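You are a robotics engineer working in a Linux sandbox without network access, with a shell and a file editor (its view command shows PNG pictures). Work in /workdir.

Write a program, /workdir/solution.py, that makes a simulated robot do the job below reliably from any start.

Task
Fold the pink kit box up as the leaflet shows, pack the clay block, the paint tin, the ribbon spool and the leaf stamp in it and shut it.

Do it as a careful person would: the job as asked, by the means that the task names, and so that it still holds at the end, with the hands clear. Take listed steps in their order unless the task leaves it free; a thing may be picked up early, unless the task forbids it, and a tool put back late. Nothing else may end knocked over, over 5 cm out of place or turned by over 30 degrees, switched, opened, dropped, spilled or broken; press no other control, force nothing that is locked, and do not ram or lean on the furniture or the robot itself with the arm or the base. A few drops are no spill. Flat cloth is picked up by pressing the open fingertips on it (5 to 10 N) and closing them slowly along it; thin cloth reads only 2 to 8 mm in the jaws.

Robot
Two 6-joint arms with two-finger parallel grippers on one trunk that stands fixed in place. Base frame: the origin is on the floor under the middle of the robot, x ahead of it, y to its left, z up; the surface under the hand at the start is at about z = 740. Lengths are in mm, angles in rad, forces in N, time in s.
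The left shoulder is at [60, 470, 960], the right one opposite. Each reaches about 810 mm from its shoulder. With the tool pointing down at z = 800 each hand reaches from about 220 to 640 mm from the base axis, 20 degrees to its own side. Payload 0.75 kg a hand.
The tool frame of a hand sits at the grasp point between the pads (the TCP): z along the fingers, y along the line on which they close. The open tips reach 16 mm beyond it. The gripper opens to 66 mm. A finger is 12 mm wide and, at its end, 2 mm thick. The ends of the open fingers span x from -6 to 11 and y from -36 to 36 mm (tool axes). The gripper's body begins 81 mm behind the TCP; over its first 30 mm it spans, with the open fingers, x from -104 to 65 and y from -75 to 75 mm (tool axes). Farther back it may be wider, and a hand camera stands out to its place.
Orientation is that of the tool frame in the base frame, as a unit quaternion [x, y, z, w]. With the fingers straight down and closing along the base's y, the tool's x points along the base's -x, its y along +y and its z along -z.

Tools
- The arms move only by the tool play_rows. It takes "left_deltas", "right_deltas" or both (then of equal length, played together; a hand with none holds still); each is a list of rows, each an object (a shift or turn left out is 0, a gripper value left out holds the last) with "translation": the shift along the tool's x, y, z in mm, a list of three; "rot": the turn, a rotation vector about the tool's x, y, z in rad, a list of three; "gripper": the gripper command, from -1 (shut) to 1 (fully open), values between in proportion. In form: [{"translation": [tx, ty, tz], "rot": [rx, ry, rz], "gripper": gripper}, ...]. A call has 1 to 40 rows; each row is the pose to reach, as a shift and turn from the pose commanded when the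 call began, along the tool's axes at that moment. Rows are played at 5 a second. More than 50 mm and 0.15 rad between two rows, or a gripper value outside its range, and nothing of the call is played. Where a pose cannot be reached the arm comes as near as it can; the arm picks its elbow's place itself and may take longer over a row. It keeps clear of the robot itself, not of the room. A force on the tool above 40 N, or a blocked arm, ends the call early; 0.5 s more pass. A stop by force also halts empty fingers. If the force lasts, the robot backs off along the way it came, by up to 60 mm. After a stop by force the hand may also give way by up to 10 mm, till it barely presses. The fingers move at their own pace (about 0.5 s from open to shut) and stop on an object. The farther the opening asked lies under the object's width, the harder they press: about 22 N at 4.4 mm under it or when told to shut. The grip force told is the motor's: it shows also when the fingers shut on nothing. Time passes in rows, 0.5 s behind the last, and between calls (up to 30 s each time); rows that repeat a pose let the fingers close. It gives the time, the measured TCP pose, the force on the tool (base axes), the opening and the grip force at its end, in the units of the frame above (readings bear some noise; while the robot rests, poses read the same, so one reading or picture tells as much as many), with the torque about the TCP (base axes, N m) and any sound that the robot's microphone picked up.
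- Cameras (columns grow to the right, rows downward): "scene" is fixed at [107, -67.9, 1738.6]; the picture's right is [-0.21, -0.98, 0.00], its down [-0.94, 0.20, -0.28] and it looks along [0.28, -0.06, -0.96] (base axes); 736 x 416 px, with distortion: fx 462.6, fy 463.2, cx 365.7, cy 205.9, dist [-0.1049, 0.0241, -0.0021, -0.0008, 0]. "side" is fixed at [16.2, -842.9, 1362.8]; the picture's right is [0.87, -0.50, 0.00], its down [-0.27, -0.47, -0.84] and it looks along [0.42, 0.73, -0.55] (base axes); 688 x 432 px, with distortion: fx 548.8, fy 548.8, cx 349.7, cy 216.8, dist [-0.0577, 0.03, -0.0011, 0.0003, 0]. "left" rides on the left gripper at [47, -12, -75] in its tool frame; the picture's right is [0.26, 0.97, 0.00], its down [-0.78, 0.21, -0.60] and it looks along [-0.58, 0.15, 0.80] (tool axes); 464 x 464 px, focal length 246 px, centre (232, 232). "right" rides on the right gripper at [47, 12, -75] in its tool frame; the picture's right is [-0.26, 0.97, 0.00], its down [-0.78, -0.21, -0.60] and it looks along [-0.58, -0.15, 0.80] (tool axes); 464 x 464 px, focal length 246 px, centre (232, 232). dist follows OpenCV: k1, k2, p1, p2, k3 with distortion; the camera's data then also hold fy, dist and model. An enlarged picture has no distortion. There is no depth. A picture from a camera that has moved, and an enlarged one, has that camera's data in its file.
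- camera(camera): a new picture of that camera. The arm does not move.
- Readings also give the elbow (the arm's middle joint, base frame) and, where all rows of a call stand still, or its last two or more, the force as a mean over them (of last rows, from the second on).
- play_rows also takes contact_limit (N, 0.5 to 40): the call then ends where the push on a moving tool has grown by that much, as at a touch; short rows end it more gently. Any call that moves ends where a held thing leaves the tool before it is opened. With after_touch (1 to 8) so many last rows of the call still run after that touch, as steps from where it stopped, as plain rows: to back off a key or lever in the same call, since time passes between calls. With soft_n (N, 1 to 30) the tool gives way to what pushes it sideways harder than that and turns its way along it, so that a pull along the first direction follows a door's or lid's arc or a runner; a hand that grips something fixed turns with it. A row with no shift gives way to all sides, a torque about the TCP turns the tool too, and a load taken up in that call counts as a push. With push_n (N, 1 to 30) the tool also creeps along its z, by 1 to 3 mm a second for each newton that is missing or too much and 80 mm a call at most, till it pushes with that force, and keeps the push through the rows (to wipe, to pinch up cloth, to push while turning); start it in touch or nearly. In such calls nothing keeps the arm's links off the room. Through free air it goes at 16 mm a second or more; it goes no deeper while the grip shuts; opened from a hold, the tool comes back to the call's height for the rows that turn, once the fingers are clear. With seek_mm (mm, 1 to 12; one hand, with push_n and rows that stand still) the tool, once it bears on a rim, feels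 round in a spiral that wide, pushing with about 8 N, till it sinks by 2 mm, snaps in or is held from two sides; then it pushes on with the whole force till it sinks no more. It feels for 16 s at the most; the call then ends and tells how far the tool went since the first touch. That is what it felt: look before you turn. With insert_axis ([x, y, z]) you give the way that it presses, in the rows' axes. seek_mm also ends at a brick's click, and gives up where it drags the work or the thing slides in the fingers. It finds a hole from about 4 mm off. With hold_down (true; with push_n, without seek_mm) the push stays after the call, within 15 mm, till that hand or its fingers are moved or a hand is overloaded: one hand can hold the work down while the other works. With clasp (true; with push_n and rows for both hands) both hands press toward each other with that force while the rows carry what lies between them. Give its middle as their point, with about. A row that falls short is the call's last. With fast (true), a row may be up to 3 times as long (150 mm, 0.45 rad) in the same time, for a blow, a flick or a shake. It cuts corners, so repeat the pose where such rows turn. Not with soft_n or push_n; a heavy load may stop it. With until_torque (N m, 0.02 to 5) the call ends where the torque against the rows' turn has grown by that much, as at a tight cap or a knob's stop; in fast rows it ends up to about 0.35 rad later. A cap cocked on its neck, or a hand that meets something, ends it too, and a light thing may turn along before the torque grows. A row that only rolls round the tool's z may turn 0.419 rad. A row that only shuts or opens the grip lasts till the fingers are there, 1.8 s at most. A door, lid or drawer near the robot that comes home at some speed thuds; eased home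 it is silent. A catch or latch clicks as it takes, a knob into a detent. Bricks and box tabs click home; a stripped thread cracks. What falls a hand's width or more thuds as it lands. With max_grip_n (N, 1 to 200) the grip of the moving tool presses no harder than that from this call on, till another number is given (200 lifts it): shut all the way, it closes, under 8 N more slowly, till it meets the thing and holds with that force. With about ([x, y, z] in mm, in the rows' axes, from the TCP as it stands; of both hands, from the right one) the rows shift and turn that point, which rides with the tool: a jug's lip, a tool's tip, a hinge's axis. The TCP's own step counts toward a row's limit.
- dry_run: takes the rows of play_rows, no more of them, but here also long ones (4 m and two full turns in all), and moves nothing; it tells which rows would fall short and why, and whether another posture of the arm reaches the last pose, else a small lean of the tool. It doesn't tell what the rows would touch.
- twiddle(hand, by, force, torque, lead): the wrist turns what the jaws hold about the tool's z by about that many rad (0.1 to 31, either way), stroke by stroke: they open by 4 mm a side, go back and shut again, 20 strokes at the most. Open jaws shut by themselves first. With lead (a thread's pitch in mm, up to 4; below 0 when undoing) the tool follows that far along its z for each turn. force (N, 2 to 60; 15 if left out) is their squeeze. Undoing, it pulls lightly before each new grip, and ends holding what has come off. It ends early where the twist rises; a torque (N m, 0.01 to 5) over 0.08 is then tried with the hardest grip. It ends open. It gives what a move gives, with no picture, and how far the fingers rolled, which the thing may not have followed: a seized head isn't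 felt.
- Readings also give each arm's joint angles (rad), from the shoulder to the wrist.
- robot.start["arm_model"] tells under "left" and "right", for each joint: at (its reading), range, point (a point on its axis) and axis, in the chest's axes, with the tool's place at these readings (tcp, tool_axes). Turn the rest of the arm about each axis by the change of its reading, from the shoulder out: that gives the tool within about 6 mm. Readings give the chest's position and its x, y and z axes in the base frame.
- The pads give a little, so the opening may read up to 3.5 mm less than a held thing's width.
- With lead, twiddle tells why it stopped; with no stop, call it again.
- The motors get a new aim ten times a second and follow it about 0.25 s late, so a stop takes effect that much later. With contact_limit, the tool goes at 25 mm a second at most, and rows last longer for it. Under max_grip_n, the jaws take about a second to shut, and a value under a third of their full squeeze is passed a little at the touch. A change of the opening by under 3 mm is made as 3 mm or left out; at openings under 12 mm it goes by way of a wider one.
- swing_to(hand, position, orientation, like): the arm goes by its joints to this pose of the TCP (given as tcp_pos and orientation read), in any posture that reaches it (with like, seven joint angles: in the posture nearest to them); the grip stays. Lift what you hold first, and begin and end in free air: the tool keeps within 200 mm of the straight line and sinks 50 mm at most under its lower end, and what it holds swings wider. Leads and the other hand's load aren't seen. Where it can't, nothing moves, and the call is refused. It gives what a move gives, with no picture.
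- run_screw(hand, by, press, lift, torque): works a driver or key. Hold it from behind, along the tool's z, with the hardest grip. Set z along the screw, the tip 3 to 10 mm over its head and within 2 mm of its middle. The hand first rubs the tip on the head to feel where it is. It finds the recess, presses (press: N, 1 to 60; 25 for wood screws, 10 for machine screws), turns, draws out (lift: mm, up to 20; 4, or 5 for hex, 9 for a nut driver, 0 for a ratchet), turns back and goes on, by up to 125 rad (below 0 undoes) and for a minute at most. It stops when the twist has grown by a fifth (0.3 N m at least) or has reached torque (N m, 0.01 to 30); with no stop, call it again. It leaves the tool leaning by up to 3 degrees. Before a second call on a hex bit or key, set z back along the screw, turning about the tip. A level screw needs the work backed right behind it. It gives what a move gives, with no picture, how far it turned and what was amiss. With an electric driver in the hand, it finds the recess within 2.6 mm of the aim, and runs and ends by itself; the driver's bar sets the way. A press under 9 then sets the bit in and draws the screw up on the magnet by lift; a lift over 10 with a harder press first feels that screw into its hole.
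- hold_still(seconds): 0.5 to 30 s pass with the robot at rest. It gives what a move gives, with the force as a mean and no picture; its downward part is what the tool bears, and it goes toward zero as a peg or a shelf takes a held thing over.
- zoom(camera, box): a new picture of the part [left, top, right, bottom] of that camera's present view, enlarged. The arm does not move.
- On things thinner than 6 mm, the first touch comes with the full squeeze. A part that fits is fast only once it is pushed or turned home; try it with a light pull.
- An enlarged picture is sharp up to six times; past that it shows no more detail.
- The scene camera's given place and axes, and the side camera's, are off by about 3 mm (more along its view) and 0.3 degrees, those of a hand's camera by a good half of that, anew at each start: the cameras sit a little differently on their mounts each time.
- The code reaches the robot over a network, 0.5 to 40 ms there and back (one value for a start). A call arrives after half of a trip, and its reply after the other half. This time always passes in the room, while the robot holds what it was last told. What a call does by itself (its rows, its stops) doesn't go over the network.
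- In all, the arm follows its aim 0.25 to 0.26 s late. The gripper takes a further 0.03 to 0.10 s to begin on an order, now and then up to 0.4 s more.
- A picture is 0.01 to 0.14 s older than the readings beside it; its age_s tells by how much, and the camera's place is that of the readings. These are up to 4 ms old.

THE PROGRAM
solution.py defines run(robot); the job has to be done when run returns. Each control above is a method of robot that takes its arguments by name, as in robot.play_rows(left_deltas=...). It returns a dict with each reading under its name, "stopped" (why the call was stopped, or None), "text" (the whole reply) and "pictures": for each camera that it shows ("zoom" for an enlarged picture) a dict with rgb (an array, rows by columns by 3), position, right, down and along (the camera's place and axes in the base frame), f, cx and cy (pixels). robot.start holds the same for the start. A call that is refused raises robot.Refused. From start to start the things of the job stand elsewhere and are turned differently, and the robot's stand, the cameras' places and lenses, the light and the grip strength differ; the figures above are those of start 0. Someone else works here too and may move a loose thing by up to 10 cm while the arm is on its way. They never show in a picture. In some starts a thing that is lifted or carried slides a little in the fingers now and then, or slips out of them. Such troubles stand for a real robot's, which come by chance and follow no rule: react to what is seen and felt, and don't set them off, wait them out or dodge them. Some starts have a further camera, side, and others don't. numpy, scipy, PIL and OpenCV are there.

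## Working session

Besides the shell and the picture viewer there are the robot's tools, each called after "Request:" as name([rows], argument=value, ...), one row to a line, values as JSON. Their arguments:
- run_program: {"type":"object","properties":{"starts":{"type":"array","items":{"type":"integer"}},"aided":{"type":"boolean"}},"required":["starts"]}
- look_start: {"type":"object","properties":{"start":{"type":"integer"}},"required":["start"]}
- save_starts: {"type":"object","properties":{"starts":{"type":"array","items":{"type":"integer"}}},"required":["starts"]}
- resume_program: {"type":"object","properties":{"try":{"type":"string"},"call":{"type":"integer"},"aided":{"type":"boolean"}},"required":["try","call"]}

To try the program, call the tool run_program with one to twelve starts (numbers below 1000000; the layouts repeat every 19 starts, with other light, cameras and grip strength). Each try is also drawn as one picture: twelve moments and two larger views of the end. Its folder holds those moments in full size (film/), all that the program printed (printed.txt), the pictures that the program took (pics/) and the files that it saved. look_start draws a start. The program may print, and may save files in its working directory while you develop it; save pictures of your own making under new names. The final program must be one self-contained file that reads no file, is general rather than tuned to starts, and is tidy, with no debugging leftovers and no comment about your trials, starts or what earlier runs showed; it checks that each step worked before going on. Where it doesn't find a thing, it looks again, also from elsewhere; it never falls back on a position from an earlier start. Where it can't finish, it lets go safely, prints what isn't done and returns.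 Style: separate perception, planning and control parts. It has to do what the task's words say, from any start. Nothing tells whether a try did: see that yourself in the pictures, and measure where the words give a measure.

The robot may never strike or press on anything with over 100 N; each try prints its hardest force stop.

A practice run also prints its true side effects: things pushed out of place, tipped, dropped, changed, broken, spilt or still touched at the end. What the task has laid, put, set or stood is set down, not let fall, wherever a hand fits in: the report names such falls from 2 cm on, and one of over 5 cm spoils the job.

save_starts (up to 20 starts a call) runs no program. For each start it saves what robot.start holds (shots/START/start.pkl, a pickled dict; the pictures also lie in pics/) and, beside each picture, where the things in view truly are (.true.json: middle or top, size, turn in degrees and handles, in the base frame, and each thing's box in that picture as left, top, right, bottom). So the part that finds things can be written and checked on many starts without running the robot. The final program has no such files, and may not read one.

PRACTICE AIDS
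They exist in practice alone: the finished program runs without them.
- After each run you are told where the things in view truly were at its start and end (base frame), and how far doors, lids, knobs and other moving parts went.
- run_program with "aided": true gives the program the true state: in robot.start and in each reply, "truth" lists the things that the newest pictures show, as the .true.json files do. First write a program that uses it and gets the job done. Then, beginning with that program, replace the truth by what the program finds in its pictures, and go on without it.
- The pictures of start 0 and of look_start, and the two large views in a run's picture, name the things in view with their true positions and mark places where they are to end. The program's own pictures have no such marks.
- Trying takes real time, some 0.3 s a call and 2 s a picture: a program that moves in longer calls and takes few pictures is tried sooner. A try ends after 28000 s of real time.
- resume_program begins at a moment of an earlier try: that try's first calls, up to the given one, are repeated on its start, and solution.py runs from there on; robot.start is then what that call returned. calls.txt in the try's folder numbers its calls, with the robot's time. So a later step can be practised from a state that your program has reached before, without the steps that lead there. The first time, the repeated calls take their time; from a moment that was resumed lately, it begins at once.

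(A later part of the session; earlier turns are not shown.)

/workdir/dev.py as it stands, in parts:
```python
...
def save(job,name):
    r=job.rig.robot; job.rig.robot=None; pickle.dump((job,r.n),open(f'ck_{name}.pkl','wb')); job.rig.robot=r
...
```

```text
The box is folded, packed and shut.

start 158: the program ran to its end; ended at 1045 s after 426 calls; force stops 0; side effects: none; picture: runs/088_start158/film.png
truly, at the start (base frame, mm): pink kit box middle [301.0, -93.0, 741.0], turned 125.0 degrees; clay block middle [422.0, 122.0, 749.0], turned -45.0 degrees; pink kit box inside top [300.0, -94.0, 743.0], turned 125.0 degrees; paint tin middle [507.0, 62.0, 749.0], turned -158.0 degrees; ribbon spool middle [435.0, -231.0, 749.0], turned -169.0 degrees; leaf stamp middle [621.0, -104.0, 749.0], turned -129.0 degrees; leaflet middle [490.0, -468.0, 873.0], turned -142.0 degrees; pink kit box right front ear middle [333.0, 65.0, 741.0], turned to -0.0 degrees (shut 90.0, open 0.0); pink kit box left side middle [365.0, -184.0, 741.0], turned to 0.0 degrees (shut 90.0, open 0.0); pink kit box left back ear middle [271.0, -250.0, 741.0], turned to 0.0 degrees (shut 90.0, open 0.0); pink kit box wall top middle [418.0, -11.0, 741.0], turned to -0.0 degrees (shut 90.0, open 0.0); pink kit box inner wall middle [440.0, 5.0, 741.0], turned to 0.0 degrees (shut 90.0, open 0.0); pink kit box right side middle [237.0, -3.0, 741.0], turned to 0.0 degrees (shut 90.0, open 0.0); pink kit box front wall middle [396.0, -26.0, 741.0], turned to -0.0 degrees (shut 90.0, open 0.0); pink kit box left front ear middle [461.0, -116.0, 741.0], turned to -0.0 degrees (shut 90.0, open 0.0); pink kit box left lid wing middle [172.0, -308.0, 741.0], turned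 to 0.0 degrees (shut 90.0, open 0.0)
truly, at the end (base frame, mm): pink kit box middle [427.0, -5.0, 741.0], turned 160.0 degrees; clay block middle [404.0, 28.0, 752.0], turned 159.0 degrees; pink kit box inside top [427.0, -7.0, 743.0], turned 160.0 degrees; paint tin middle [440.0, -52.0, 752.0], turned 151.0 degrees; ribbon spool middle [383.0, -40.0, 752.0], turned -159.0 degrees; leaf stamp middle [477.0, 4.0, 752.0], turned -140.0 degrees; pink kit box wall top middle [458.0, 78.0, 789.0], turned to 90.7 degrees (shut 90.0, open 0.0); pink kit box front wall middle [459.0, 81.0, 766.0], turned to 89.4 degrees (shut 90.0, open 0.0); pink kit box lid flap middle [455.0, 71.0, 772.0], turned to 87.9 degrees (shut 90.0, open 0.0); leaflet middle [490.0, -468.0, 873.0], turned -142.0 degrees; pink kit box inner wall middle [456.0, 75.0, 766.0], turned to 88.5 degrees (shut 90.0, open 0.0); pink kit box right side middle [346.0, 25.0, 766.0], turned to 89.6 degrees (shut 90.0, open 0.0); pink kit box right lid wing middle [348.0, 20.0, 772.0], turned to 87.8 degrees (shut 90.0, open 0.0); pink kit box left front ear middle [511.0, 59.0, 766.0], turned to 89.6 degrees (shut 90.0, open 0.0); pink kit box lid middle [425.0, -12.0, 791.0], turned to 91.6 degrees (shut 90.0, open 0.0); pink kit box back wall middle [396.0, -92.0, 766.0], turned to 87.6 degrees (shut 90.0, open 0.0)
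truly, parts that move: pink kit box right front ear turns from 90 (shut) to 0 (open) degrees: -0 at the start, -0 to 93.3 on the way, 89.6 at the end; pink kit box left side turns from 90 (shut) to 0 (open) degrees: 0 at the start, 0 to 135.3 on the way, 89.7 at the end; pink kit box left back ear turns from 90 (shut) to 0 (open) degrees: 0 at the start, -2.1 to 172 on the way, 93.1 at the end; pink kit box wall top turns from 90 (shut) to 0 (open) degrees: -0 at the start, -0 to 98.1 on the way, 90.7 at the end; pink kit box inner wall turns from 90 (shut) to 0 (open) degrees: 0 at the start, 0 to 108.2 on the way, 88.5 at the end; pink kit box right side turns from 90 (shut) to 0 (open) degrees: 0 at the start, 0 to 130.9 on the way, 89.6 at the end; pink kit box front wall turns from 90 (shut) to 0 (open) degrees: -0 at the start, -0.1 to 91.5 on the way, 89.4 at the end; pink kit box left front ear turns from 90 (shut) to 0 (open) degrees: -0 at the start, -2.2 to 92.8 on the way, 89.6 at the end
The box is folded, packed and shut.

start 159: the program ran to its end; ended at 1024 s after 413 calls; force stops 0; side effects: none; picture: runs/088_start159/film.png
truly, at the start (base frame, mm): pink kit box middle [286.0, -116.0, 741.0], turned 118.0 degrees; clay block middle [396.0, 90.0, 749.0], turned -16.0 degrees; pink kit box inside top [285.0, -117.0, 743.0], turned 118.0 degrees; paint tin middle [514.0, -10.0, 749.0], turned -152.0 degrees; ribbon spool middle [568.0, -139.0, 749.0], turned -172.0 degrees; leaf stamp middle [624.0, -59.0, 749.0], turned -100.0 degrees; pink kit box right front ear middle [339.0, 37.0, 741.0], turned to -0.0 degrees (shut 90.0, open 0.0); pink kit box wall top middle [413.0, -49.0, 741.0], turned to -0.0 degrees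 (shut 90.0, open 0.0); pink kit box front wall middle [389.0, -62.0, 741.0], turned to -0.0 degrees (shut 90.0, open 0.0); pink kit box right side middle [235.0, -18.0, 741.0], turned to 0.0 degrees (shut 90.0, open 0.0); pink kit box inner wall middle [437.0, -37.0, 741.0], turned to 0.0 degrees (shut 90.0, open 0.0); pink kit box left side middle [338.0, -214.0, 741.0], turned to 0.0 degrees (shut 90.0, open 0.0); pink kit box left front ear middle [442.0, -159.0, 741.0], turned to -0.0 degrees (shut 90.0, open 0.0); pink kit box left back ear middle [236.0, -268.0, 741.0], turned to 0.0 degrees (shut 90.0, open 0.0); leaflet middle [577.0, -365.0, 873.0], turned -131.0 degrees; pink kit box back wall middle [184.0, -170.0, 741.0], turned to -0.0 degrees (shut 90.0, open 0.0)
truly, at the end (base frame, mm): pink kit box middle [418.0, -2.0, 741.0], turned 158.0 degrees; clay block middle [396.0, 32.0, 752.0], turned -22.0 degrees; pink kit box inside top [417.0, -3.0, 743.0], turned 158.0 degrees; paint tin middle [375.0, -26.0, 752.0], turned 155.0 degrees; ribbon spool middle [469.0, 8.0, 752.0], turned -165.0 degrees; leaf stamp middle [431.0, -57.0, 752.0], turned -121.0 degrees; pink kit box right front ear middle [397.0, 102.0, 766.0], turned to 89.6 degrees (shut 90.0, open 0.0); pink kit box wall top middle [451.0, 81.0, 789.0], turned to 92.1 degrees (shut 90.0, open 0.0); pink kit box front wall middle [452.0, 84.0, 766.0], turned to 89.4 degrees (shut 90.0, open 0.0); pink kit box lid flap middle [448.0, 73.0, 771.0], turned to 87.3 degrees (shut 90.0, open 0.0); pink kit box inner wall middle [449.0, 77.0, 766.0], turned to 87.0 degrees (shut 90.0, open 0.0); pink kit box right side middle [337.0, 31.0, 766.0], turned to 89.5 degrees (shut 90.0, open 0.0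); pink kit box right lid wing middle [340.0, 26.0, 771.0], turned to 88.0 degrees (shut 90.0, open 0.0); pink kit box left front ear middle [504.0, 59.0, 766.0], turned to 89.6 degrees (shut 90.0, open 0.0); pink kit box lid middle [415.0, -8.0, 790.0], turned to 92.3 degrees (shut 90.0, open 0.0); leaflet middle [577.0, -365.0, 873.0], turned -131.0 degrees
truly, parts that move: pink kit box right front ear turns from 90 (shut) to 0 (open) degrees: -0 at the start, -0.1 to 91.7 on the way, 89.6 at the end; pink kit box wall top turns from 90 (shut) to 0 (open) degrees: -0 at the start, -0 to 98.4 on the way, 92.1 at the end; pink kit box front wall turns from 90 (shut) to 0 (open) degrees: -0 at the start, -0.1 to 91 on the way, 89.4 at the end; pink kit box right side turns from 90 (shut) to 0 (open) degrees: 0 at the start, 0 to 132.8 on the way, 89.5 at the end; pink kit box inner wall turns from 90 (shut) to 0 (open) degrees: 0 at the start, 0 to 108.7 on the way, 87 at the end; pink kit box left side turns from 90 (shut) to 0 (open) degrees: 0 at the start, 0 to 138.9 on the way, 89.5 at the end; pink kit box left front ear turns from 90 (shut) to 0 (open) degrees: -0 at the start, -9.1 to 91.8 on the way, 89.6 at the end; pink kit box left back ear turns from 90 (shut) to 0 (open) degrees: 0 at the start, -9.1 to 172 on the way, 88.1 at the end
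The box is folded, packed and shut.

start 160: the program ran to its end; ended at 1115 s after 429 calls; force stops 0; side effects: none; picture: runs/088_start160/film.png
truly, at the start (base frame, mm): pink kit box middle [308.0, -152.0, 741.0], turned 115.0 degrees; clay block middle [473.0, 78.0, 749.0], turned -78.0 degrees; pink kit box inside top [307.0, -153.0, 743.0], turned 115.0 degrees; paint tin middle [593.0, -47.0, 749.0], turned -110.0 degrees; ribbon spool middle [630.0, -222.0, 749.0], turned -129.0 degrees; leaf stamp middle [657.0, -131.0, 749.0], turned -100.0 degrees; leaflet middle [443.0, -480.0, 873.0], turned -139.0 degrees; pink kit box left front ear middle [461.0, -204.0, 741.0], turned to -0.0 degrees (shut 90.0, open 0.0); pink kit box left side middle [355.0, -253.0, 741.0], turned to 0.0 degrees (shut 90.0, open 0.0); pink kit box right front ear middle [369.0, -3.0, 741.0], turned to -0.0 degrees (shut 90.0, open 0.0); pink kit box left back ear middle [250.0, -301.0, 741.0], turned to 0.0 degrees (shut 90.0, open 0.0); pink kit box right side middle [262.0, -52.0, 741.0], turned to 0.0 degrees (shut 90.0, open 0.0); pink kit box front wall middle [414.0, -104.0, 741.0], turned to -0.0 degrees (shut 90.0, open 0.0); pink kit box wall top middle [438.0, -93.0, 741.0], turned to -0.0 degrees (shut 90.0, open 0.0); pink kit box inner wall middle [463.0, -81.0, 741.0], turned to 0.0 degrees (shut 90.0, open 0.0); pink kit box back wall middle [203.0, -201.0, 741.0], turned to -0.0 degrees (shut 90.0, open 0.0)
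truly, at the end (base frame, mm): pink kit box middle [424.0, -11.0, 741.0], turned 158.0 degrees; clay block middle [400.0, 22.0, 752.0], turned -22.0 degrees; pink kit box inside top [423.0, -13.0, 743.0], turned 158.0 degrees; paint tin middle [436.0, -61.0, 752.0], turned -160.0 degrees; ribbon spool middle [471.0, -8.0, 752.0], turned -121.0 degrees; leaf stamp middle [374.0, -33.0, 752.0], turned -22.0 degrees; pink kit box right front ear middle [403.0, 92.0, 766.0], turned to 89.6 degrees (shut 90.0, open 0.0); leaflet middle [443.0, -480.0, 873.0], turned -139.0 degrees; pink kit box wall top middle [456.0, 71.0, 790.0], turned to 89.2 degrees (shut 90.0, open 0.0); pink kit box front wall middle [457.0, 74.0, 766.0], turned to 89.4 degrees (shut 90.0, open 0.0); pink kit box lid flap middle [453.0, 63.0, 772.0], turned to 87.8 degrees (shut 90.0, open 0.0); pink kit box inner wall middle [455.0, 67.0, 766.0], turned to 90.0 degrees (shut 90.0, open 0.0); pink kit box right side middle [343.0, 21.0, 766.0], turned to 89.5 degrees (shut 90.0, open 0.0); pink kit box right lid wing middle [346.0, 16.0, 772.0], turned to 88.5 degrees (shut 90.0, open 0.0); pink kit box left front ear middle [510.0, 50.0, 766.0], turned to 89.6 degrees (shut 90.0, open 0.0); pink kit box lid middle [421.0, -18.0, 791.0], turned to 91.8 degrees (shut 90.0, open 0.0)
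truly, parts that move: pink kit box left front ear turns from 90 (shut) to 0 (open) degrees: -0 at the start, -2.7 to 91.3 on the way, 89.6 at the end; pink kit box left side turns from 90 (shut) to 0 (open) degrees: 0 at the start, 0 to 135.5 on the way, 89.6 at the end; pink kit box right front ear turns from 90 (shut) to 0 (open) degrees: -0 at the start, -0 to 91.5 on the way, 89.6 at the end; pink kit box left back ear turns from 90 (shut) to 0 (open) degrees: 0 at the start, -2.7 to 172 on the way, 92.9 at the end; pink kit box right side turns from 90 (shut) to 0 (open) degrees: 0 at the start, 0 to 132.4 on the way, 89.5 at the end; pink kit box front wall turns from 90 (shut) to 0 (open) degrees: -0 at the start, -0.1 to 91 on the way, 89.4 at the end; pink kit box wall top turns from 90 (shut) to 0 (open) degrees: -0 at the start, -0 to 98.3 on the way, 89.2 at the end; pink kit box inner wall turns from 90 (shut) to 0 (open) degrees: 0 at the start, 0 to 107 on the way, 90 at the end
The box is folded, packed and shut.

start 161: the program ran to its end; ended at 1038 s after 411 calls; force stops 0; side effects: none; picture: runs/088_start161/film.png
truly, at the start (base frame, mm): pink kit box middle [322.0, -91.0, 741.0], turned 139.0 degrees; clay block middle [455.0, 97.0, 749.0], turned -38.0 degrees; pink kit box inside top [321.0, -92.0, 743.0], turned 139.0 degrees; paint tin middle [577.0, 16.0, 749.0], turned -161.0 degrees; ribbon spool middle [551.0, -223.0, 749.0], turned -117.0 degrees; leaf stamp middle [611.0, -95.0, 749.0], turned -103.0 degrees; leaflet middle [398.0, -483.0, 873.0], turned -144.0 degrees; pink kit box right front ear middle [316.0, 70.0, 741.0], turned to -0.0 degrees (shut 90.0, open 0.0); pink kit box inner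 wall middle [434.0, 37.0, 741.0], turned to 0.0 degrees (shut 90.0, open 0.0); pink kit box wall top middle [416.0, 17.0, 741.0], turned to -0.0 degrees (shut 90.0, open 0.0); pink kit box front wall middle [398.0, -4.0, 741.0], turned to -0.0 degrees (shut 90.0, open 0.0); pink kit box right side middle [239.0, -18.0, 741.0], turned to 0.0 degrees (shut 90.0, open 0.0); pink kit box left front ear middle [482.0, -76.0, 741.0], turned to -0.0 degrees (shut 90.0, open 0.0); pink kit box left lid wing middle [246.0, -330.0, 741.0], turned to 0.0 degrees (shut 90.0, open 0.0); pink kit box left back ear middle [329.0, -250.0, 741.0], turned to 0.0 degrees (shut 90.0, open 0.0); pink kit box left side middle [405.0, -164.0, 741.0], turned to 0.0 degrees (shut 90.0, open 0.0)
truly, at the end (base frame, mm): pink kit box middle [420.0, -11.0, 741.0], turned 155.0 degrees; clay block middle [396.0, 24.0, 752.0], turned -25.0 degrees; pink kit box inside top [419.0, -12.0, 743.0], turned 155.0 degrees; paint tin middle [428.0, -60.0, 752.0], turned 173.0 degrees; ribbon spool middle [370.0, -43.0, 752.0], turned -112.0 degrees; leaf stamp middle [470.0, -5.0, 752.0], turned -145.0 degrees; leaflet middle [398.0, -483.0, 873.0], turned -144.0 degrees; pink kit box right front ear middle [405.0, 94.0, 766.0], turned to 89.6 degrees (shut 90.0, open 0.0); pink kit box wall top middle [457.0, 70.0, 789.0], turned to 91.4 degrees (shut 90.0, open 0.0); pink kit box front wall middle [459.0, 73.0, 766.0], turned to 89.4 degrees (shut 90.0, open 0.0); pink kit box lid flap middle [454.0, 62.0, 772.0], turned to 87.8 degrees (shut 90.0, open 0.0); pink kit box inner wall middle [456.0, 66.0, 766.0], turned to 87.7 degrees (shut 90.0, open 0.0); pink kit box right side middle [341.0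, 26.0, 766.0], turned to 89.5 degrees (shut 90.0, open 0.0); pink kit box right lid wing middle [344.0, 21.0, 772.0], turned to 88.7 degrees (shut 90.0, open 0.0); pink kit box left front ear middle [509.0, 45.0, 766.0], turned to 89.6 degrees (shut 90.0, open 0.0); pink kit box lid middle [417.0, -17.0, 791.0], turned to 91.8 degrees (shut 90.0, open 0.0)
truly, parts that move: pink kit box right front ear turns from 90 (shut) to 0 (open) degrees: -0 at the start, -0.2 to 90.8 on the way, 89.6 at the end; pink kit box inner wall turns from 90 (shut) to 0 (open) degrees: 0 at the start, 0 to 107.9 on the way, 87.7 at the end; pink kit box wall top turns from 90 (shut) to 0 (open) degrees: -0 at the start, -0 to 98.3 on the way, 91.4 at the end; pink kit box front wall turns from 90 (shut) to 0 (open) degrees: -0 at the start, -0.1 to 90.7 on the way, 89.4 at the end; pink kit box right side turns from 90 (shut) to 0 (open) degrees: 0 at the start, 0 to 131.1 on the way, 89.5 at the end; pink kit box left front ear turns from 90 (shut) to 0 (open) degrees: -0 at the start, -11.8 to 90.9 on the way, 89.6 at the end; pink kit box left lid wing turns from 90 (shut) to 0 (open) degrees: 0 at the start, 0 to 172 on the way, 89.8 at the end; pink kit box left back ear turns from 90 (shut) to 0 (open) degrees: 0 at the start, -11.7 to 172 on the way, 93 at the end
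The box is folded, packed and shut.

start 162: the program ran to its end; ended at 1144 s after 466 calls; force stops 0; side effects: none; picture: runs/088_start162/film.png
truly, at the start (base frame, mm): pink kit box middle [317.0, -192.0, 741.0], turned 124.0 degrees; clay block middle [433.0, 104.0, 749.0], turned -62.0 degrees; pink kit box inside top [315.0, -193.0, 743.0], turned 124.0 degrees; paint tin middle [535.0, 40.0, 749.0], turned -97.0 degrees; ribbon spool middle [527.0, -194.0, 749.0], turned -135.0 degrees; leaf stamp middle [596.0, -161.0, 749.0], turned -142.0 degrees; pink kit box left side middle [378.0, -284.0, 741.0], turned to 0.0 degrees (shut 90.0, open 0.0); pink kit box right front ear middle [353.0, -35.0, 741.0], turned to -0.0 degrees (shut 90.0, open 0.0); leaflet middle [393.0, -472.0, 873.0], turned -132.0 degrees; pink kit box left front ear middle [476.0, -219.0, 742.0], turned to 0.0 degrees (shut 90.0, open 0.0); pink kit box left back ear middle [282.0, -348.0, 741.0], turned to 0.0 degrees (shut 90.0, open 0.0); pink kit box front wall middle [413.0, -128.0, 741.0], turned to -0.0 degrees (shut 90.0, open 0.0); pink kit box back wall middle [220.0, -256.0, 741.0], turned to 0.0 degrees (shut 90.0, open 0.0); pink kit box wall top middle [436.0, -112.0, 741.0], turned to -0.0 degrees (shut 90.0, open 0.0); pink kit box inner wall middle [458.0, -97.0, 741.0], turned to -0.0 degrees (shut 90.0, open 0.0); pink kit box right side middle [255.0, -100.0, 741.0], turned to 0.0 degrees (shut 90.0, open 0.0)
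truly, at the end (base frame, mm): pink kit box middle [413.0, -5.0, 741.0], turned 159.0 degrees; clay block middle [397.0, 25.0, 752.0], turned -24.0 degrees; pink kit box inside top [412.0, -7.0, 743.0], turned 159.0 degrees; paint tin middle [434.0, -63.0, 752.0], turned -118.0 degrees; ribbon spool middle [367.0, -46.0, 752.0], turned -127.0 degrees; leaf stamp middle [461.0, -1.0, 752.0], turned -110.0 degrees; leaflet middle [393.0, -472.0, 873.0], turned -132.0 degrees; pink kit box right front ear middle [391.0, 98.0, 766.0], turned to 89.6 degrees (shut 90.0, open 0.0); pink kit box wall top middle [445.0, 77.0, 789.0], turned to 90.6 degrees (shut 90.0, open 0.0); pink kit box front wall middle [446.0, 80.0, 766.0], turned to 89.4 degrees (shut 90.0, open 0.0); pink kit box lid flap middle [442.0, 69.0, 773.0], turned to 88.2 degrees (shut 90.0, open 0.0); pink kit box inner wall middle [443.0, 74.0, 766.0], turned to 88.6 degrees (shut 90.0, open 0.0); pink kit box right side middle [332.0, 26.0, 766.0], turned to 89.6 degrees (shut 90.0, open 0.0); pink kit box right lid wing middle [335.0, 21.0, 773.0], turned to 88.6 degrees (shut 90.0, open 0.0); pink kit box left front ear middle [498.0, 56.0, 766.0], turned to 89.6 degrees (shut 90.0, open 0.0); pink kit box lid middle [410.0, -12.0, 791.0], turned to 91.3 degrees (shut 90.0, open 0.0)
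truly, parts that move: pink kit box left side turns from 90 (shut) to 0 (open) degrees: 0 at the start, 0 to 135.5 on the way, 89.6 at the end; pink kit box right front ear turns from 90 (shut) to 0 (open) degrees: -0 at the start, -0 to 91 on the way, 89.6 at the end; pink kit box left front ear turns from 90 (shut) to 0 (open) degrees: 0 at the start, -2.7 to 90.9 on the way, 89.6 at the end; pink kit box left back ear turns from 90 (shut) to 0 (open) degrees: 0 at the start, -2.7 to 172 on the way, 92.9 at the end; pink kit box front wall turns from 90 (shut) to 0 (open) degrees: -0 at the start, -0.1 to 90.8 on the way, 89.4 at the end; pink kit box back wall turns from 90 (shut) to 0 (open) degrees: 0 at the start, -0.3 to 84.1 on the way, 16.7 at the end; pink kit box wall top turns from 90 (shut) to 0 (open) degrees: -0 at the start, -0 to 98.3 on the way, 90.6 at the end; pink kit box inner wall turns from 90 (shut) to 0 (open) degrees: -0 at the start, -0 to 108.3 on the way, 88.6 at the end
putting the leaf stamp back: the right camera does not show the box where it lay
packing the things: the leaf stamp is not in the grip
The box is folded, packed and shut.

start 163: the program ran to its end; ended at 1095 s after 454 calls; force stops 0; side effects: none; picture: runs/088_start163/film.png
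truly, at the start (base frame, mm): pink kit box middle [334.0, -234.0, 741.0], turned 155.0 degrees; clay block middle [505.0, 86.0, 749.0], turned -42.0 degrees; pink kit box inside top [333.0, -236.0, 743.0], turned 155.0 degrees; paint tin middle [425.0, 1.0, 749.0], turned -160.0 degrees; ribbon spool middle [527.0, -194.0, 749.0], turned -135.0 degrees; leaf stamp middle [558.0, -113.0, 749.0], turned -96.0 degrees; pink kit box inner wall middle [405.0, -80.0, 741.0], turned to 0.0 degrees (shut 90.0, open 0.0); pink kit box right front ear middle [283.0, -81.0, 741.0], turned to -0.0 degrees (shut 90.0, open 0.0); pink kit box wall top middle [394.0, -104.0, 741.0], turned to -0.0 degrees (shut 90.0, open 0.0); pink kit box front wall middle [382.0, -129.0, 741.0], turned to -0.0 degrees (shut 90.0, open 0.0); pink kit box left front ear middle [483.0, -174.0, 741.0], turned to -0.0 degrees (shut 90.0, open 0.0); pink kit box right side middle [233.0, -188.0, 741.0], turned to 0.0 degrees (shut 90.0, open 0.0); pink kit box back wall middle [285.0, -339.0, 741.0], turned to -0.0 degrees (shut 90.0, open 0.0); pink kit box left side middle [434.0, -281.0, 741.0], turned to 0.0 degrees (shut 90.0, open 0.0); pink kit box left back ear middle [385.0, -385.0, 741.0], turned to 0.0 degrees (shut 90.0, open 0.0); pink kit box right back ear middle [185.0, -292.0, 741.0], turned to 0.0 degrees (shut 90.0, open 0.0)
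truly, at the end (base frame, mm): pink kit box middle [424.0, -2.0, 741.0], turned 159.0 degrees; clay block middle [400.0, 31.0, 752.0], turned -21.0 degrees; pink kit box inside top [423.0, -3.0, 743.0], turned 159.0 degrees; paint tin middle [439.0, -44.0, 752.0], turned 177.0 degrees; ribbon spool middle [475.0, 17.0, 752.0], turned -94.0 degrees; leaf stamp middle [373.0, -26.0, 752.0], turned -111.0 degrees; pink kit box right front ear middle [402.0, 101.0, 766.0], turned to 89.6 degrees (shut 90.0, open 0.0); pink kit box wall top middle [455.0, 81.0, 789.0], turned to 91.1 degrees (shut 90.0, open 0.0); pink kit box front wall middle [457.0, 84.0, 766.0], turned to 89.4 degrees (shut 90.0, open 0.0); pink kit box lid flap middle [453.0, 73.0, 771.0], turned to 87.7 degrees (shut 90.0, open 0.0); pink kit box inner wall middle [454.0, 78.0, 766.0], turned to 88.1 degrees (shut 90.0, open 0.0); pink kit box right side middle [343.0, 29.0, 766.0], turned to 89.5 degrees (shut 90.0, open 0.0); pink kit box right lid wing middle [346.0, 24.0, 771.0], turned to 88.2 degrees (shut 90.0, open 0.0); pink kit box left front ear middle [509.0, 61.0, 766.0], turned to 89.6 degrees (shut 90.0, open 0.0); pink kit box lid middle [421.0, -8.0, 790.0], turned to 91.9 degrees (shut 90.0, open 0.0); leaflet middle [598.0, -358.0, 873.0], turned -130.0 degrees
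truly, parts that move: pink kit box inner wall turns from 90 (shut) to 0 (open) degrees: 0 at the start, 0 to 107.3 on the way, 88.1 at the end; pink kit box right front ear turns from 90 (shut) to 0 (open) degrees: -0 at the start, -0.1 to 93.8 on the way, 89.6 at the end; pink kit box wall top turns from 90 (shut) to 0 (open) degrees: -0 at the start, -0 to 98.2 on the way, 91.1 at the end; pink kit box front wall turns from 90 (shut) to 0 (open) degrees: -0 at the start, -0.1 to 91.7 on the way, 89.4 at the end; pink kit box left front ear turns from 90 (shut) to 0 (open) degrees: -0 at the start, -3.4 to 93.7 on the way, 89.6 at the end; pink kit box right side turns from 90 (shut) to 0 (open) degrees: 0 at the start, 0 to 132.3 on the way, 89.5 at the end; pink kit box back wall turns from 90 (shut) to 0 (open) degrees: -0 at the start, -0.5 to 83.5 on the way, 15.2 at the end; pink kit box left side turns from 90 (shut) to 0 (open) degrees: 0 at the start, -0.1 to 135.9 on the way, 89.5 at the end
The box is folded, packed and shut.

start 164: the program ran to its end; ended at 1019 s after 409 calls; force stops 0; side effects: none; picture: runs/088_start164/film.png
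truly, at the start (base frame, mm): pink kit box middle [298.0, -121.0, 741.0], turned 138.0 degrees; clay block middle [452.0, 87.0, 749.0], turned -83.0 degrees; pink kit box inside top [297.0, -122.0, 743.0], turned 138.0 degrees; paint tin middle [582.0, 45.0, 749.0], turned -165.0 degrees; ribbon spool middle [550.0, -205.0, 749.0], turned -110.0 degrees; leaf stamp middle [603.0, -141.0, 749.0], turned -82.0 degrees; pink kit box right front ear middle [295.0, 40.0, 741.0], turned to -0.0 degrees (shut 90.0, open 0.0); pink kit box left side middle [381.0, -195.0, 741.0], turned to 0.0 degrees (shut 90.0, open 0.0); leaflet middle [412.0, -467.0, 873.0], turned -134.0 degrees; pink kit box inner wall middle [413.0, 5.0, 741.0], turned to 0.0 degrees (shut 90.0, open 0.0); pink kit box wall top middle [394.0, -15.0, 741.0], turned to -0.0 degrees (shut 90.0, open 0.0); pink kit box left back ear middle [303.0, -281.0, 741.0], turned to 0.0 degrees (shut 90.0, open 0.0); pink kit box front wall middle [376.0, -35.0, 741.0], turned to -0.0 degrees (shut 90.0, open 0.0); pink kit box left front ear middle [459.0, -108.0, 741.0], turned to -0.0 degrees (shut 90.0, open 0.0); pink kit box right side middle [216.0, -47.0, 741.0], turned to 0.0 degrees (shut 90.0, open 0.0); pink kit box back wall middle [221.0, -207.0, 741.0], turned to -0.0 degrees (shut 90.0, open 0.0)
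truly, at the end (base frame, mm): pink kit box middle [418.0, -8.0, 741.0], turned 156.0 degrees; clay block middle [397.0, 27.0, 752.0], turned -24.0 degrees; pink kit box inside top [417.0, -9.0, 743.0], turned 156.0 degrees; paint tin middle [429.0, -57.0, 752.0], turned 171.0 degrees; ribbon spool middle [369.0, -42.0, 752.0], turned -133.0 degrees; leaf stamp middle [467.0, 0.0, 752.0], turned -84.0 degrees; leaflet middle [412.0, -467.0, 873.0], turned -134.0 degrees; pink kit box right front ear middle [401.0, 96.0, 766.0], turned to 89.6 degrees (shut 90.0, open 0.0); pink kit box wall top middle [454.0, 73.0, 790.0], turned to 90.5 degrees (shut 90.0, open 0.0); pink kit box front wall middle [455.0, 76.0, 766.0], turned to 89.4 degrees (shut 90.0, open 0.0); pink kit box lid flap middle [451.0, 66.0, 772.0], turned to 87.9 degrees (shut 90.0, open 0.0); pink kit box inner wall middle [452.0, 70.0, 766.0], turned to 88.6 degrees (shut 90.0, open 0.0); pink kit box right side middle [339.0, 27.0, 766.0], turned to 89.5 degrees (shut 90.0, open 0.0); pink kit box right lid wing middle [341.0, 22.0, 772.0], turned to 88.6 degrees (shut 90.0, open 0.0); pink kit box left front ear middle [506.0, 50.0, 766.0], turned to 89.6 degrees (shut 90.0, open 0.0); pink kit box lid middle [415.0, -14.0, 791.0], turned to 91.6 degrees (shut 90.0, open 0.0)
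truly, parts that move: pink kit box right front ear turns from 90 (shut) to 0 (open) degrees: -0 at the start, -0.1 to 91.5 on the way, 89.6 at the end; pink kit box left side turns from 90 (shut) to 0 (open) degrees: 0 at the start, 0 to 135.9 on the way, 89.5 at the end; pink kit box inner wall turns from 90 (shut) to 0 (open) degrees: 0 at the start, 0 to 107.1 on the way, 88.6 at the end; pink kit box wall top turns from 90 (shut) to 0 (open) degrees: -0 at the start, -0 to 98.3 on the way, 90.5 at the end; pink kit box left back ear turns from 90 (shut) to 0 (open) degrees: 0 at the start, -3.5 to 172 on the way, 93 at the end; pink kit box front wall turns from 90 (shut) to 0 (open) degrees: -0 at the start, -0.1 to 91 on the way, 89.4 at the end; pink kit box left front ear turns from 90 (shut) to 0 (open) degrees: -0 at the start, -3.5 to 91.3 on the way, 89.6 at the end; pink kit box right side turns from 90 (shut) to 0 (open) degrees: 0 at the start, 0 to 130.5 on the way, 89.5 at the end
The box is folded, packed and shut.

start 165: the program ran to its end; ended at 1062 s after 424 calls; force stops 0; side effects: none; picture: runs/088_start165/film.png
truly, at the start (base frame, mm): pink kit box middle [323.0, -135.0, 741.0], turned 116.0 degrees; clay block middle [448.0, 70.0, 749.0], turned -51.0 degrees; pink kit box inside top [321.0, -135.0, 743.0], turned 116.0 degrees; paint tin middle [540.0, 21.0, 749.0], turned -157.0 degrees; ribbon spool middle [581.0, -250.0, 749.0], turned -159.0 degrees; leaf stamp middle [598.0, -63.0, 749.0], turned -144.0 degrees; pink kit box left side middle [372.0, -234.0, 741.0], turned to 0.0 degrees (shut 90.0, open 0.0); pink kit box right front ear middle [379.0, 16.0, 741.0], turned to -0.0 degrees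 (shut 90.0, open 0.0); pink kit box left back ear middle [268.0, -285.0, 741.0], turned to 0.0 degrees (shut 90.0, open 0.0); pink kit box right side middle [274.0, -35.0, 741.0], turned to 0.0 degrees (shut 90.0, open 0.0); pink kit box left front ear middle [477.0, -182.0, 741.0], turned to -0.0 degrees (shut 90.0, open 0.0); leaflet middle [420.0, -500.0, 873.0], turned -147.0 degrees; pink kit box back wall middle [219.0, -186.0, 741.0], turned to -0.0 degrees (shut 90.0, open 0.0); pink kit box front wall middle [427.0, -83.0, 741.0], turned to -0.0 degrees (shut 90.0, open 0.0); pink kit box wall top middle [451.0, -71.0, 741.0], turned to -0.0 degrees (shut 90.0, open 0.0); pink kit box inner wall middle [475.0, -59.0, 741.0], turned to 0.0 degrees (shut 90.0, open 0.0)
truly, at the end (base frame, mm): pink kit box middle [415.0, 1.0, 741.0], turned 157.0 degrees; clay block middle [399.0, 39.0, 752.0], turned -23.0 degrees; pink kit box inside top [414.0, -1.0, 743.0], turned 157.0 degrees; paint tin middle [425.0, -51.0, 752.0], turned 175.0 degrees; ribbon spool middle [360.0, -21.0, 752.0], turned -122.0 degrees; leaf stamp middle [462.0, 2.0, 752.0], turned -143.0 degrees; leaflet middle [420.0, -500.0, 873.0], turned -147.0 degrees; pink kit box right front ear middle [397.0, 105.0, 766.0], turned to 89.6 degrees (shut 90.0, open 0.0); pink kit box wall top middle [450.0, 82.0, 789.0], turned to 91.6 degrees (shut 90.0, open 0.0); pink kit box front wall middle [451.0, 85.0, 766.0], turned to 89.4 degrees (shut 90.0, open 0.0); pink kit box lid flap middle [447.0, 74.0, 771.0], turned to 87.7 degrees (shut 90.0, open 0.0); pink kit box inner wall middle [448.0, 78.0, 766.0], turned to 87.5 degrees (shut 90.0, open 0.0); pink kit box right side middle [335.0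, 35.0, 766.0], turned to 89.5 degrees (shut 90.0, open 0.0); pink kit box right lid wing middle [338.0, 30.0, 772.0], turned to 88.4 degrees (shut 90.0, open 0.0); pink kit box left front ear middle [503.0, 59.0, 766.0], turned to 89.6 degrees (shut 90.0, open 0.0); pink kit box lid middle [412.0, -6.0, 790.0], turned to 91.9 degrees (shut 90.0, open 0.0)
truly, parts that move: pink kit box left side turns from 90 (shut) to 0 (open) degrees: 0 at the start, 0 to 135.4 on the way, 89.5 at the end; pink kit box right front ear turns from 90 (shut) to 0 (open) degrees: -0 at the start, -0 to 92.3 on the way, 89.6 at the end; pink kit box left back ear turns from 90 (shut) to 0 (open) degrees: 0 at the start, -1.8 to 172 on the way, 92.9 at the end; pink kit box right side turns from 90 (shut) to 0 (open) degrees: 0 at the start, 0 to 132.2 on the way, 89.5 at the end; pink kit box left front ear turns from 90 (shut) to 0 (open) degrees: -0 at the start, -1.8 to 92.1 on the way, 89.6 at the end; pink kit box back wall turns from 90 (shut) to 0 (open) degrees: -0 at the start, -0.4 to 82.2 on the way, 15.2 at the end; pink kit box front wall turns from 90 (shut) to 0 (open) degrees: -0 at the start, -0.1 to 91.2 on the way, 89.4 at the end; pink kit box wall top turns from 90 (shut) to 0 (open) degrees: -0 at the start, -0 to 98.3 on the way, 91.6 at the end
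The box is folded, packed and shut.

start 166: the program ran to its end; ended at 1177 s after 382 calls; force stops 0; side effects: none; picture: runs/088_start166/film.png
truly, at the start (base frame, mm): pink kit box middle [335.0, -131.0, 741.0], turned 154.0 degrees; clay block middle [422.0, 85.0, 749.0], turned -31.0 degrees; pink kit box inside top [334.0, -133.0, 743.0], turned 154.0 degrees; paint tin middle [572.0, 9.0, 749.0], turned -131.0 degrees; ribbon spool middle [588.0, -178.0, 749.0], turned -137.0 degrees; leaf stamp middle [607.0, -87.0, 749.0], turned -132.0 degrees; pink kit box back wall middle [285.0, -236.0, 741.0], turned to -0.0 degrees (shut 90.0, open 0.0); pink kit box left back ear middle [385.0, -283.0, 741.0], turned to 0.0 degrees (shut 90.0, open 0.0); pink kit box left side middle [435.0, -179.0, 741.0], turned to 0.0 degrees (shut 90.0, open 0.0); pink kit box lid middle [237.0, -335.0, 741.0], turned to 0.0 degrees (shut 90.0, open 0.0); pink kit box right front ear middle [286.0, 23.0, 741.0], turned to -0.0 degrees (shut 90.0, open 0.0); pink kit box left lid wing middle [326.0, -382.0, 741.0], turned to 0.0 degrees (shut 90.0, open 0.0); leaflet middle [427.0, -505.0, 873.0], turned -132.0 degrees; pink kit box right back ear middle [185.0, -187.0, 741.0], turned to 0.0 degrees (shut 90.0, open 0.0); pink kit box inner wall middle [408.0, 22.0, 741.0], turned to 0.0 degrees (shut 90.0, open 0.0); pink kit box wall top middle [397.0, -2.0, 741.0], turned to -0.0 degrees (shut 90.0, open 0.0)
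truly, at the end (base frame, mm): pink kit box middle [408.0, -8.0, 741.0], turned 150.0 degrees; clay block middle [391.0, 31.0, 752.0], turned -29.0 degrees; pink kit box inside top [407.0, -9.0, 743.0], turned 150.0 degrees; paint tin middle [415.0, -51.0, 752.0], turned -160.0 degrees; ribbon spool middle [588.0, -178.0, 749.0], turned -137.0 degrees; leaf stamp middle [607.0, -87.0, 749.0], turned -132.0 degrees; pink kit box lid flap middle [255.0, -274.0, 813.0], turned to 73.9 degrees (shut 90.0, open 0.0); pink kit box right front ear middle [402.0, 98.0, 766.0], turned to 89.6 degrees (shut 90.0, open 0.0); leaflet middle [427.0, -505.0, 873.0], turned -132.0 degrees; pink kit box left lid wing middle [369.0, -240.0, 793.0], turned to 90.0 degrees (shut 90.0, open 0.0); pink kit box lid middle [297.0, -200.0, 774.0], turned to -1.4 degrees (shut 90.0, open 0.0); pink kit box wall top middle [452.0, 69.0, 790.0], turned to 88.3 degrees (shut 90.0, open 0.0); pink kit box front wall middle [454.0, 72.0, 766.0], turned to 89.4 degrees (shut 90.0, open 0.0); pink kit box right lid wing middle [226.0, -158.0, 793.0], turned to 88.5 degrees (shut 90.0, open 0.0); pink kit box inner wall middle [450.0, 66.0, 766.0], turned to 90.9 degrees (shut 90.0, open 0.0); pink kit box right side middle [333.0, 36.0, 766.0], turned to 89.1 degrees (shut 90.0, open 0.0)
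truly, parts that move: pink kit box back wall turns from 90 (shut) to 0 (open) degrees: -0 at the start, -0.5 to 83.8 on the way, 14.8 at the end; pink kit box left back ear turns from 90 (shut) to 0 (open) degrees: 0 at the start, -2.4 to 172 on the way, 92.8 at the end; pink kit box left side turns from 90 (shut) to 0 (open) degrees: 0 at the start, 0 to 135.5 on the way, 89.1 at the end; pink kit box lid turns from 90 (shut) to 0 (open) degrees: 0 at the start, -1.4 to 8.1 on the way, -1.4 at the end; pink kit box right front ear turns from 90 (shut) to 0 (open) degrees: -0 at the start, -0.2 to 91 on the way, 89.6 at the end; pink kit box left lid wing turns from 90 (shut) to 0 (open) degrees: 0 at the start, 0 to 172 on the way, 90 at the end; pink kit box right back ear turns from 90 (shut) to 0 (open) degrees: 0 at the start, 0 to 172 on the way, 92.6 at the end; pink kit box inner wall turns from 90 (shut) to 0 (open) degrees: 0 at the start, 0 to 107.3 on the way, 90.9 at the end
packing the things: no hand can take the paint tin to its place
packing the things: no hand can take the paint tin to its place
packing the things: no hand can take the paint tin to its place
packing the things: no hand can take the paint tin to its place
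packing the things: no hand can take the paint tin to its place
packing the things: no hand can take the paint tin to its place
packing the things: no hand can take the paint tin to its place
packing the things: no hand can take the paint tin to its place
packing the things: no hand can take the paint tin to its place
packing the things: no hand can take the paint tin to its place
packing the things: no hand can take the paint tin to its place
packing the things: no hand can take the paint tin to its place
Stopped: packing the things did not work. Not done: packing the things, shutting the lid, pressing the lid down.
```

```bash
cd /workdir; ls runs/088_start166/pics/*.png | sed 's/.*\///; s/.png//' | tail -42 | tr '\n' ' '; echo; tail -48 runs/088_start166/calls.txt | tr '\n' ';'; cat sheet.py
```

```text
314_scene 317_left 321_left 325_left 326_right 329_scene 332_right 336_right 340_left 341_right 344_scene 347_right 351_right 355_left 356_right 359_scene 361_left 365_scene 368_right 375_left 376_right 379_scene 381_left 387_left 390_left 392_scene 394_left 401_left 404_left 406_scene 407_scene 408_scene 409_scene 410_scene 411_scene 412_scene 413_scene 414_scene 415_scene 416_scene 417_scene 418_scene 
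335 855.2 s play_rows;336 880.7 s hold_still;337 885.7 s play_rows;338 888.4 s play_rows;339 888.4 s camera;340 888.4 s camera;341 894.5 s play_rows;342 897.3 s play_rows;343 897.3 s camera;344 905.2 s play_rows;345 905.2 s camera;346 906.9 s play_rows;347 908.0 s play_rows;348 910.5 s play_rows;349 911.6 s play_rows;350 914.0 s play_rows;351 914.0 s camera;352 916.1 s play_rows;353 918.4 s play_rows;354 918.4 s camera;355 925.4 s play_rows;356 925.4 s camera;357 931.8 s play_rows;358 931.8 s camera;359 933.2 s play_rows;360 934.0 s play_rows;361 935.1 s play_rows;362 937.8 s play_rows;363 939.0 s play_rows;364 941.7 s play_rows;365 941.7 s camera;366 943.8 s play_rows;367 946.4 s play_rows;368 946.4 s camera;369 949.5 s play_rows;370 949.5 s camera;371 973.5 s camera;372 993.0 s camera;373 1012.1 s camera;374 1030.3 s camera;375 1049.1 s camera;376 1070.4 s camera;377 1091.7 s camera;378 1112.9 s camera;379 1129.1 s camera;380 1145.0 s camera;381 1160.4 s camera;382 1177.0 s camera;import sys,glob,os
from PIL import Image, ImageDraw
run=sorted(glob.glob('runs/*'+(sys.argv[1] if sys.argv[1]!='-' else '')+'*'))[-1] if not os.path.isdir(sys.argv[1]) else sys.argv[1]
fs=[f for f in sorted(glob.glob(run+'/pics/*.png')) if not os.path.basename(f).startswith('000')]
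sel=eval('fs'+sys.argv[2]) if len(sys.argv)>2 else fs
H=int(sys.argv[3]) if len(sys.argv)>3 else 380
ims=[]
for f in sel:
    im=Image.open(f).convert('RGB'); im=im.resize((im.width*H//im.height,H)); ImageDraw.Draw(im).text((3,3),os.path.basename(f)[:-4],fill='yellow'); ims.append(im)
rows=[[]]
for im in ims:
    if sum(i.width for i in rows[-1])+im.width>1560: rows.append([])
    rows[-1].append(im)
W=Image.new('RGB',(max(sum(i.width for i in r) for r in rows),H*len(rows)))
for k,r in enumerate(rows):
    x=0
    for im in r: W.paste(im,(x,k*H)); x+=im.width
W.save('tmp/a.png'); print(run,len(fs))
```

```bash
cd /workdir && python3 - <<'E'
from PIL import Image, ImageDraw
d='runs/088_start166/pics/'
o=Image.new('RGB',(1500,940))
for i,n in enumerate(('392_scene','406_scene','418_scene')):
    im=Image.open(d+n+'.png').convert('RGB').crop((150,70,450,320)).resize((500,416),Image.LANCZOS); ImageDraw.Draw(im).text((3,3),n,fill='yellow'); o.paste(im,(500*i,0))
for i,n in enumerate(('394_left','401_left','404_left')):
    im=Image.open(d+n+'.png').convert('RGB').resize((500,500)); ImageDraw.Draw(im).text((3,3),n,fill='yellow'); o.paste(im,(500*i,430))
o.save('tmp/a.png')
E
sed -n 25,62p src/3_belief.py
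```

```text
            best = (score, box.moved(*grid[row + half, column + half, :2], yaw))
    return best[1]


# ---- the things and the leaflet in a picture

PINK = (2.37, 1.52, 1.9)  # the card's colour as a multiple of the table's
LIKE, FAINT = 0.75, 0.35  # the likeness from which a thing counts as found, and as being still where it was
GLARE = 2.6               # no colour counts as more than this multiple of the table's
SHADOW_WIDTH = 18


def balanced(view):
    """The picture's colours as multiples of the table's nearby, with the pink card made to look like table."""
    if view.green.sum() + view.pink.sum() < 2000:
        raise Trouble("a picture shows neither the table nor the box")
    colours = view.smooth / np.median(np.vstack([view.smooth[view.green], view.smooth[view.pink] / PINK]), 0)
    width = SHADOW_WIDTH * view.focal[0] / (view.origin[2] - TABLE_Z)
    light, share = (cv2.GaussianBlur(np.float32(layer), (0, 0), width)
                    for layer in (colours.mean(2) * view.green, view.green))
    colours *= ((share + 0.02) / (light + 0.02))[..., None]
    colours[view.pink] = 1.0
    colours[colours.max(2) < 0.8] = 0.8
    return colours.astype(np.float32)


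def standing_out(colours):
    """A balanced picture with all that is brighter than the table, or of another hue, made white."""
    logs = np.log(colours)
    level = logs.mean(2, keepdims=True)
    difference = np.linalg.norm(logs - level, axis=2, keepdims=True) + np.maximum(level, 0)
    return np.float32(1 + np.interp(difference, (0.2, 0.45), (0, 1)) * (np.array(WHITE) - 1))


def hues(colours):
    """A balanced picture without its brightness, in which dark stripes count as much as bright faces."""
    logs = np.log(np.maximum(colours, 0.3))
    return np.float32(logs - logs.mean(2, keepdims=True))
```

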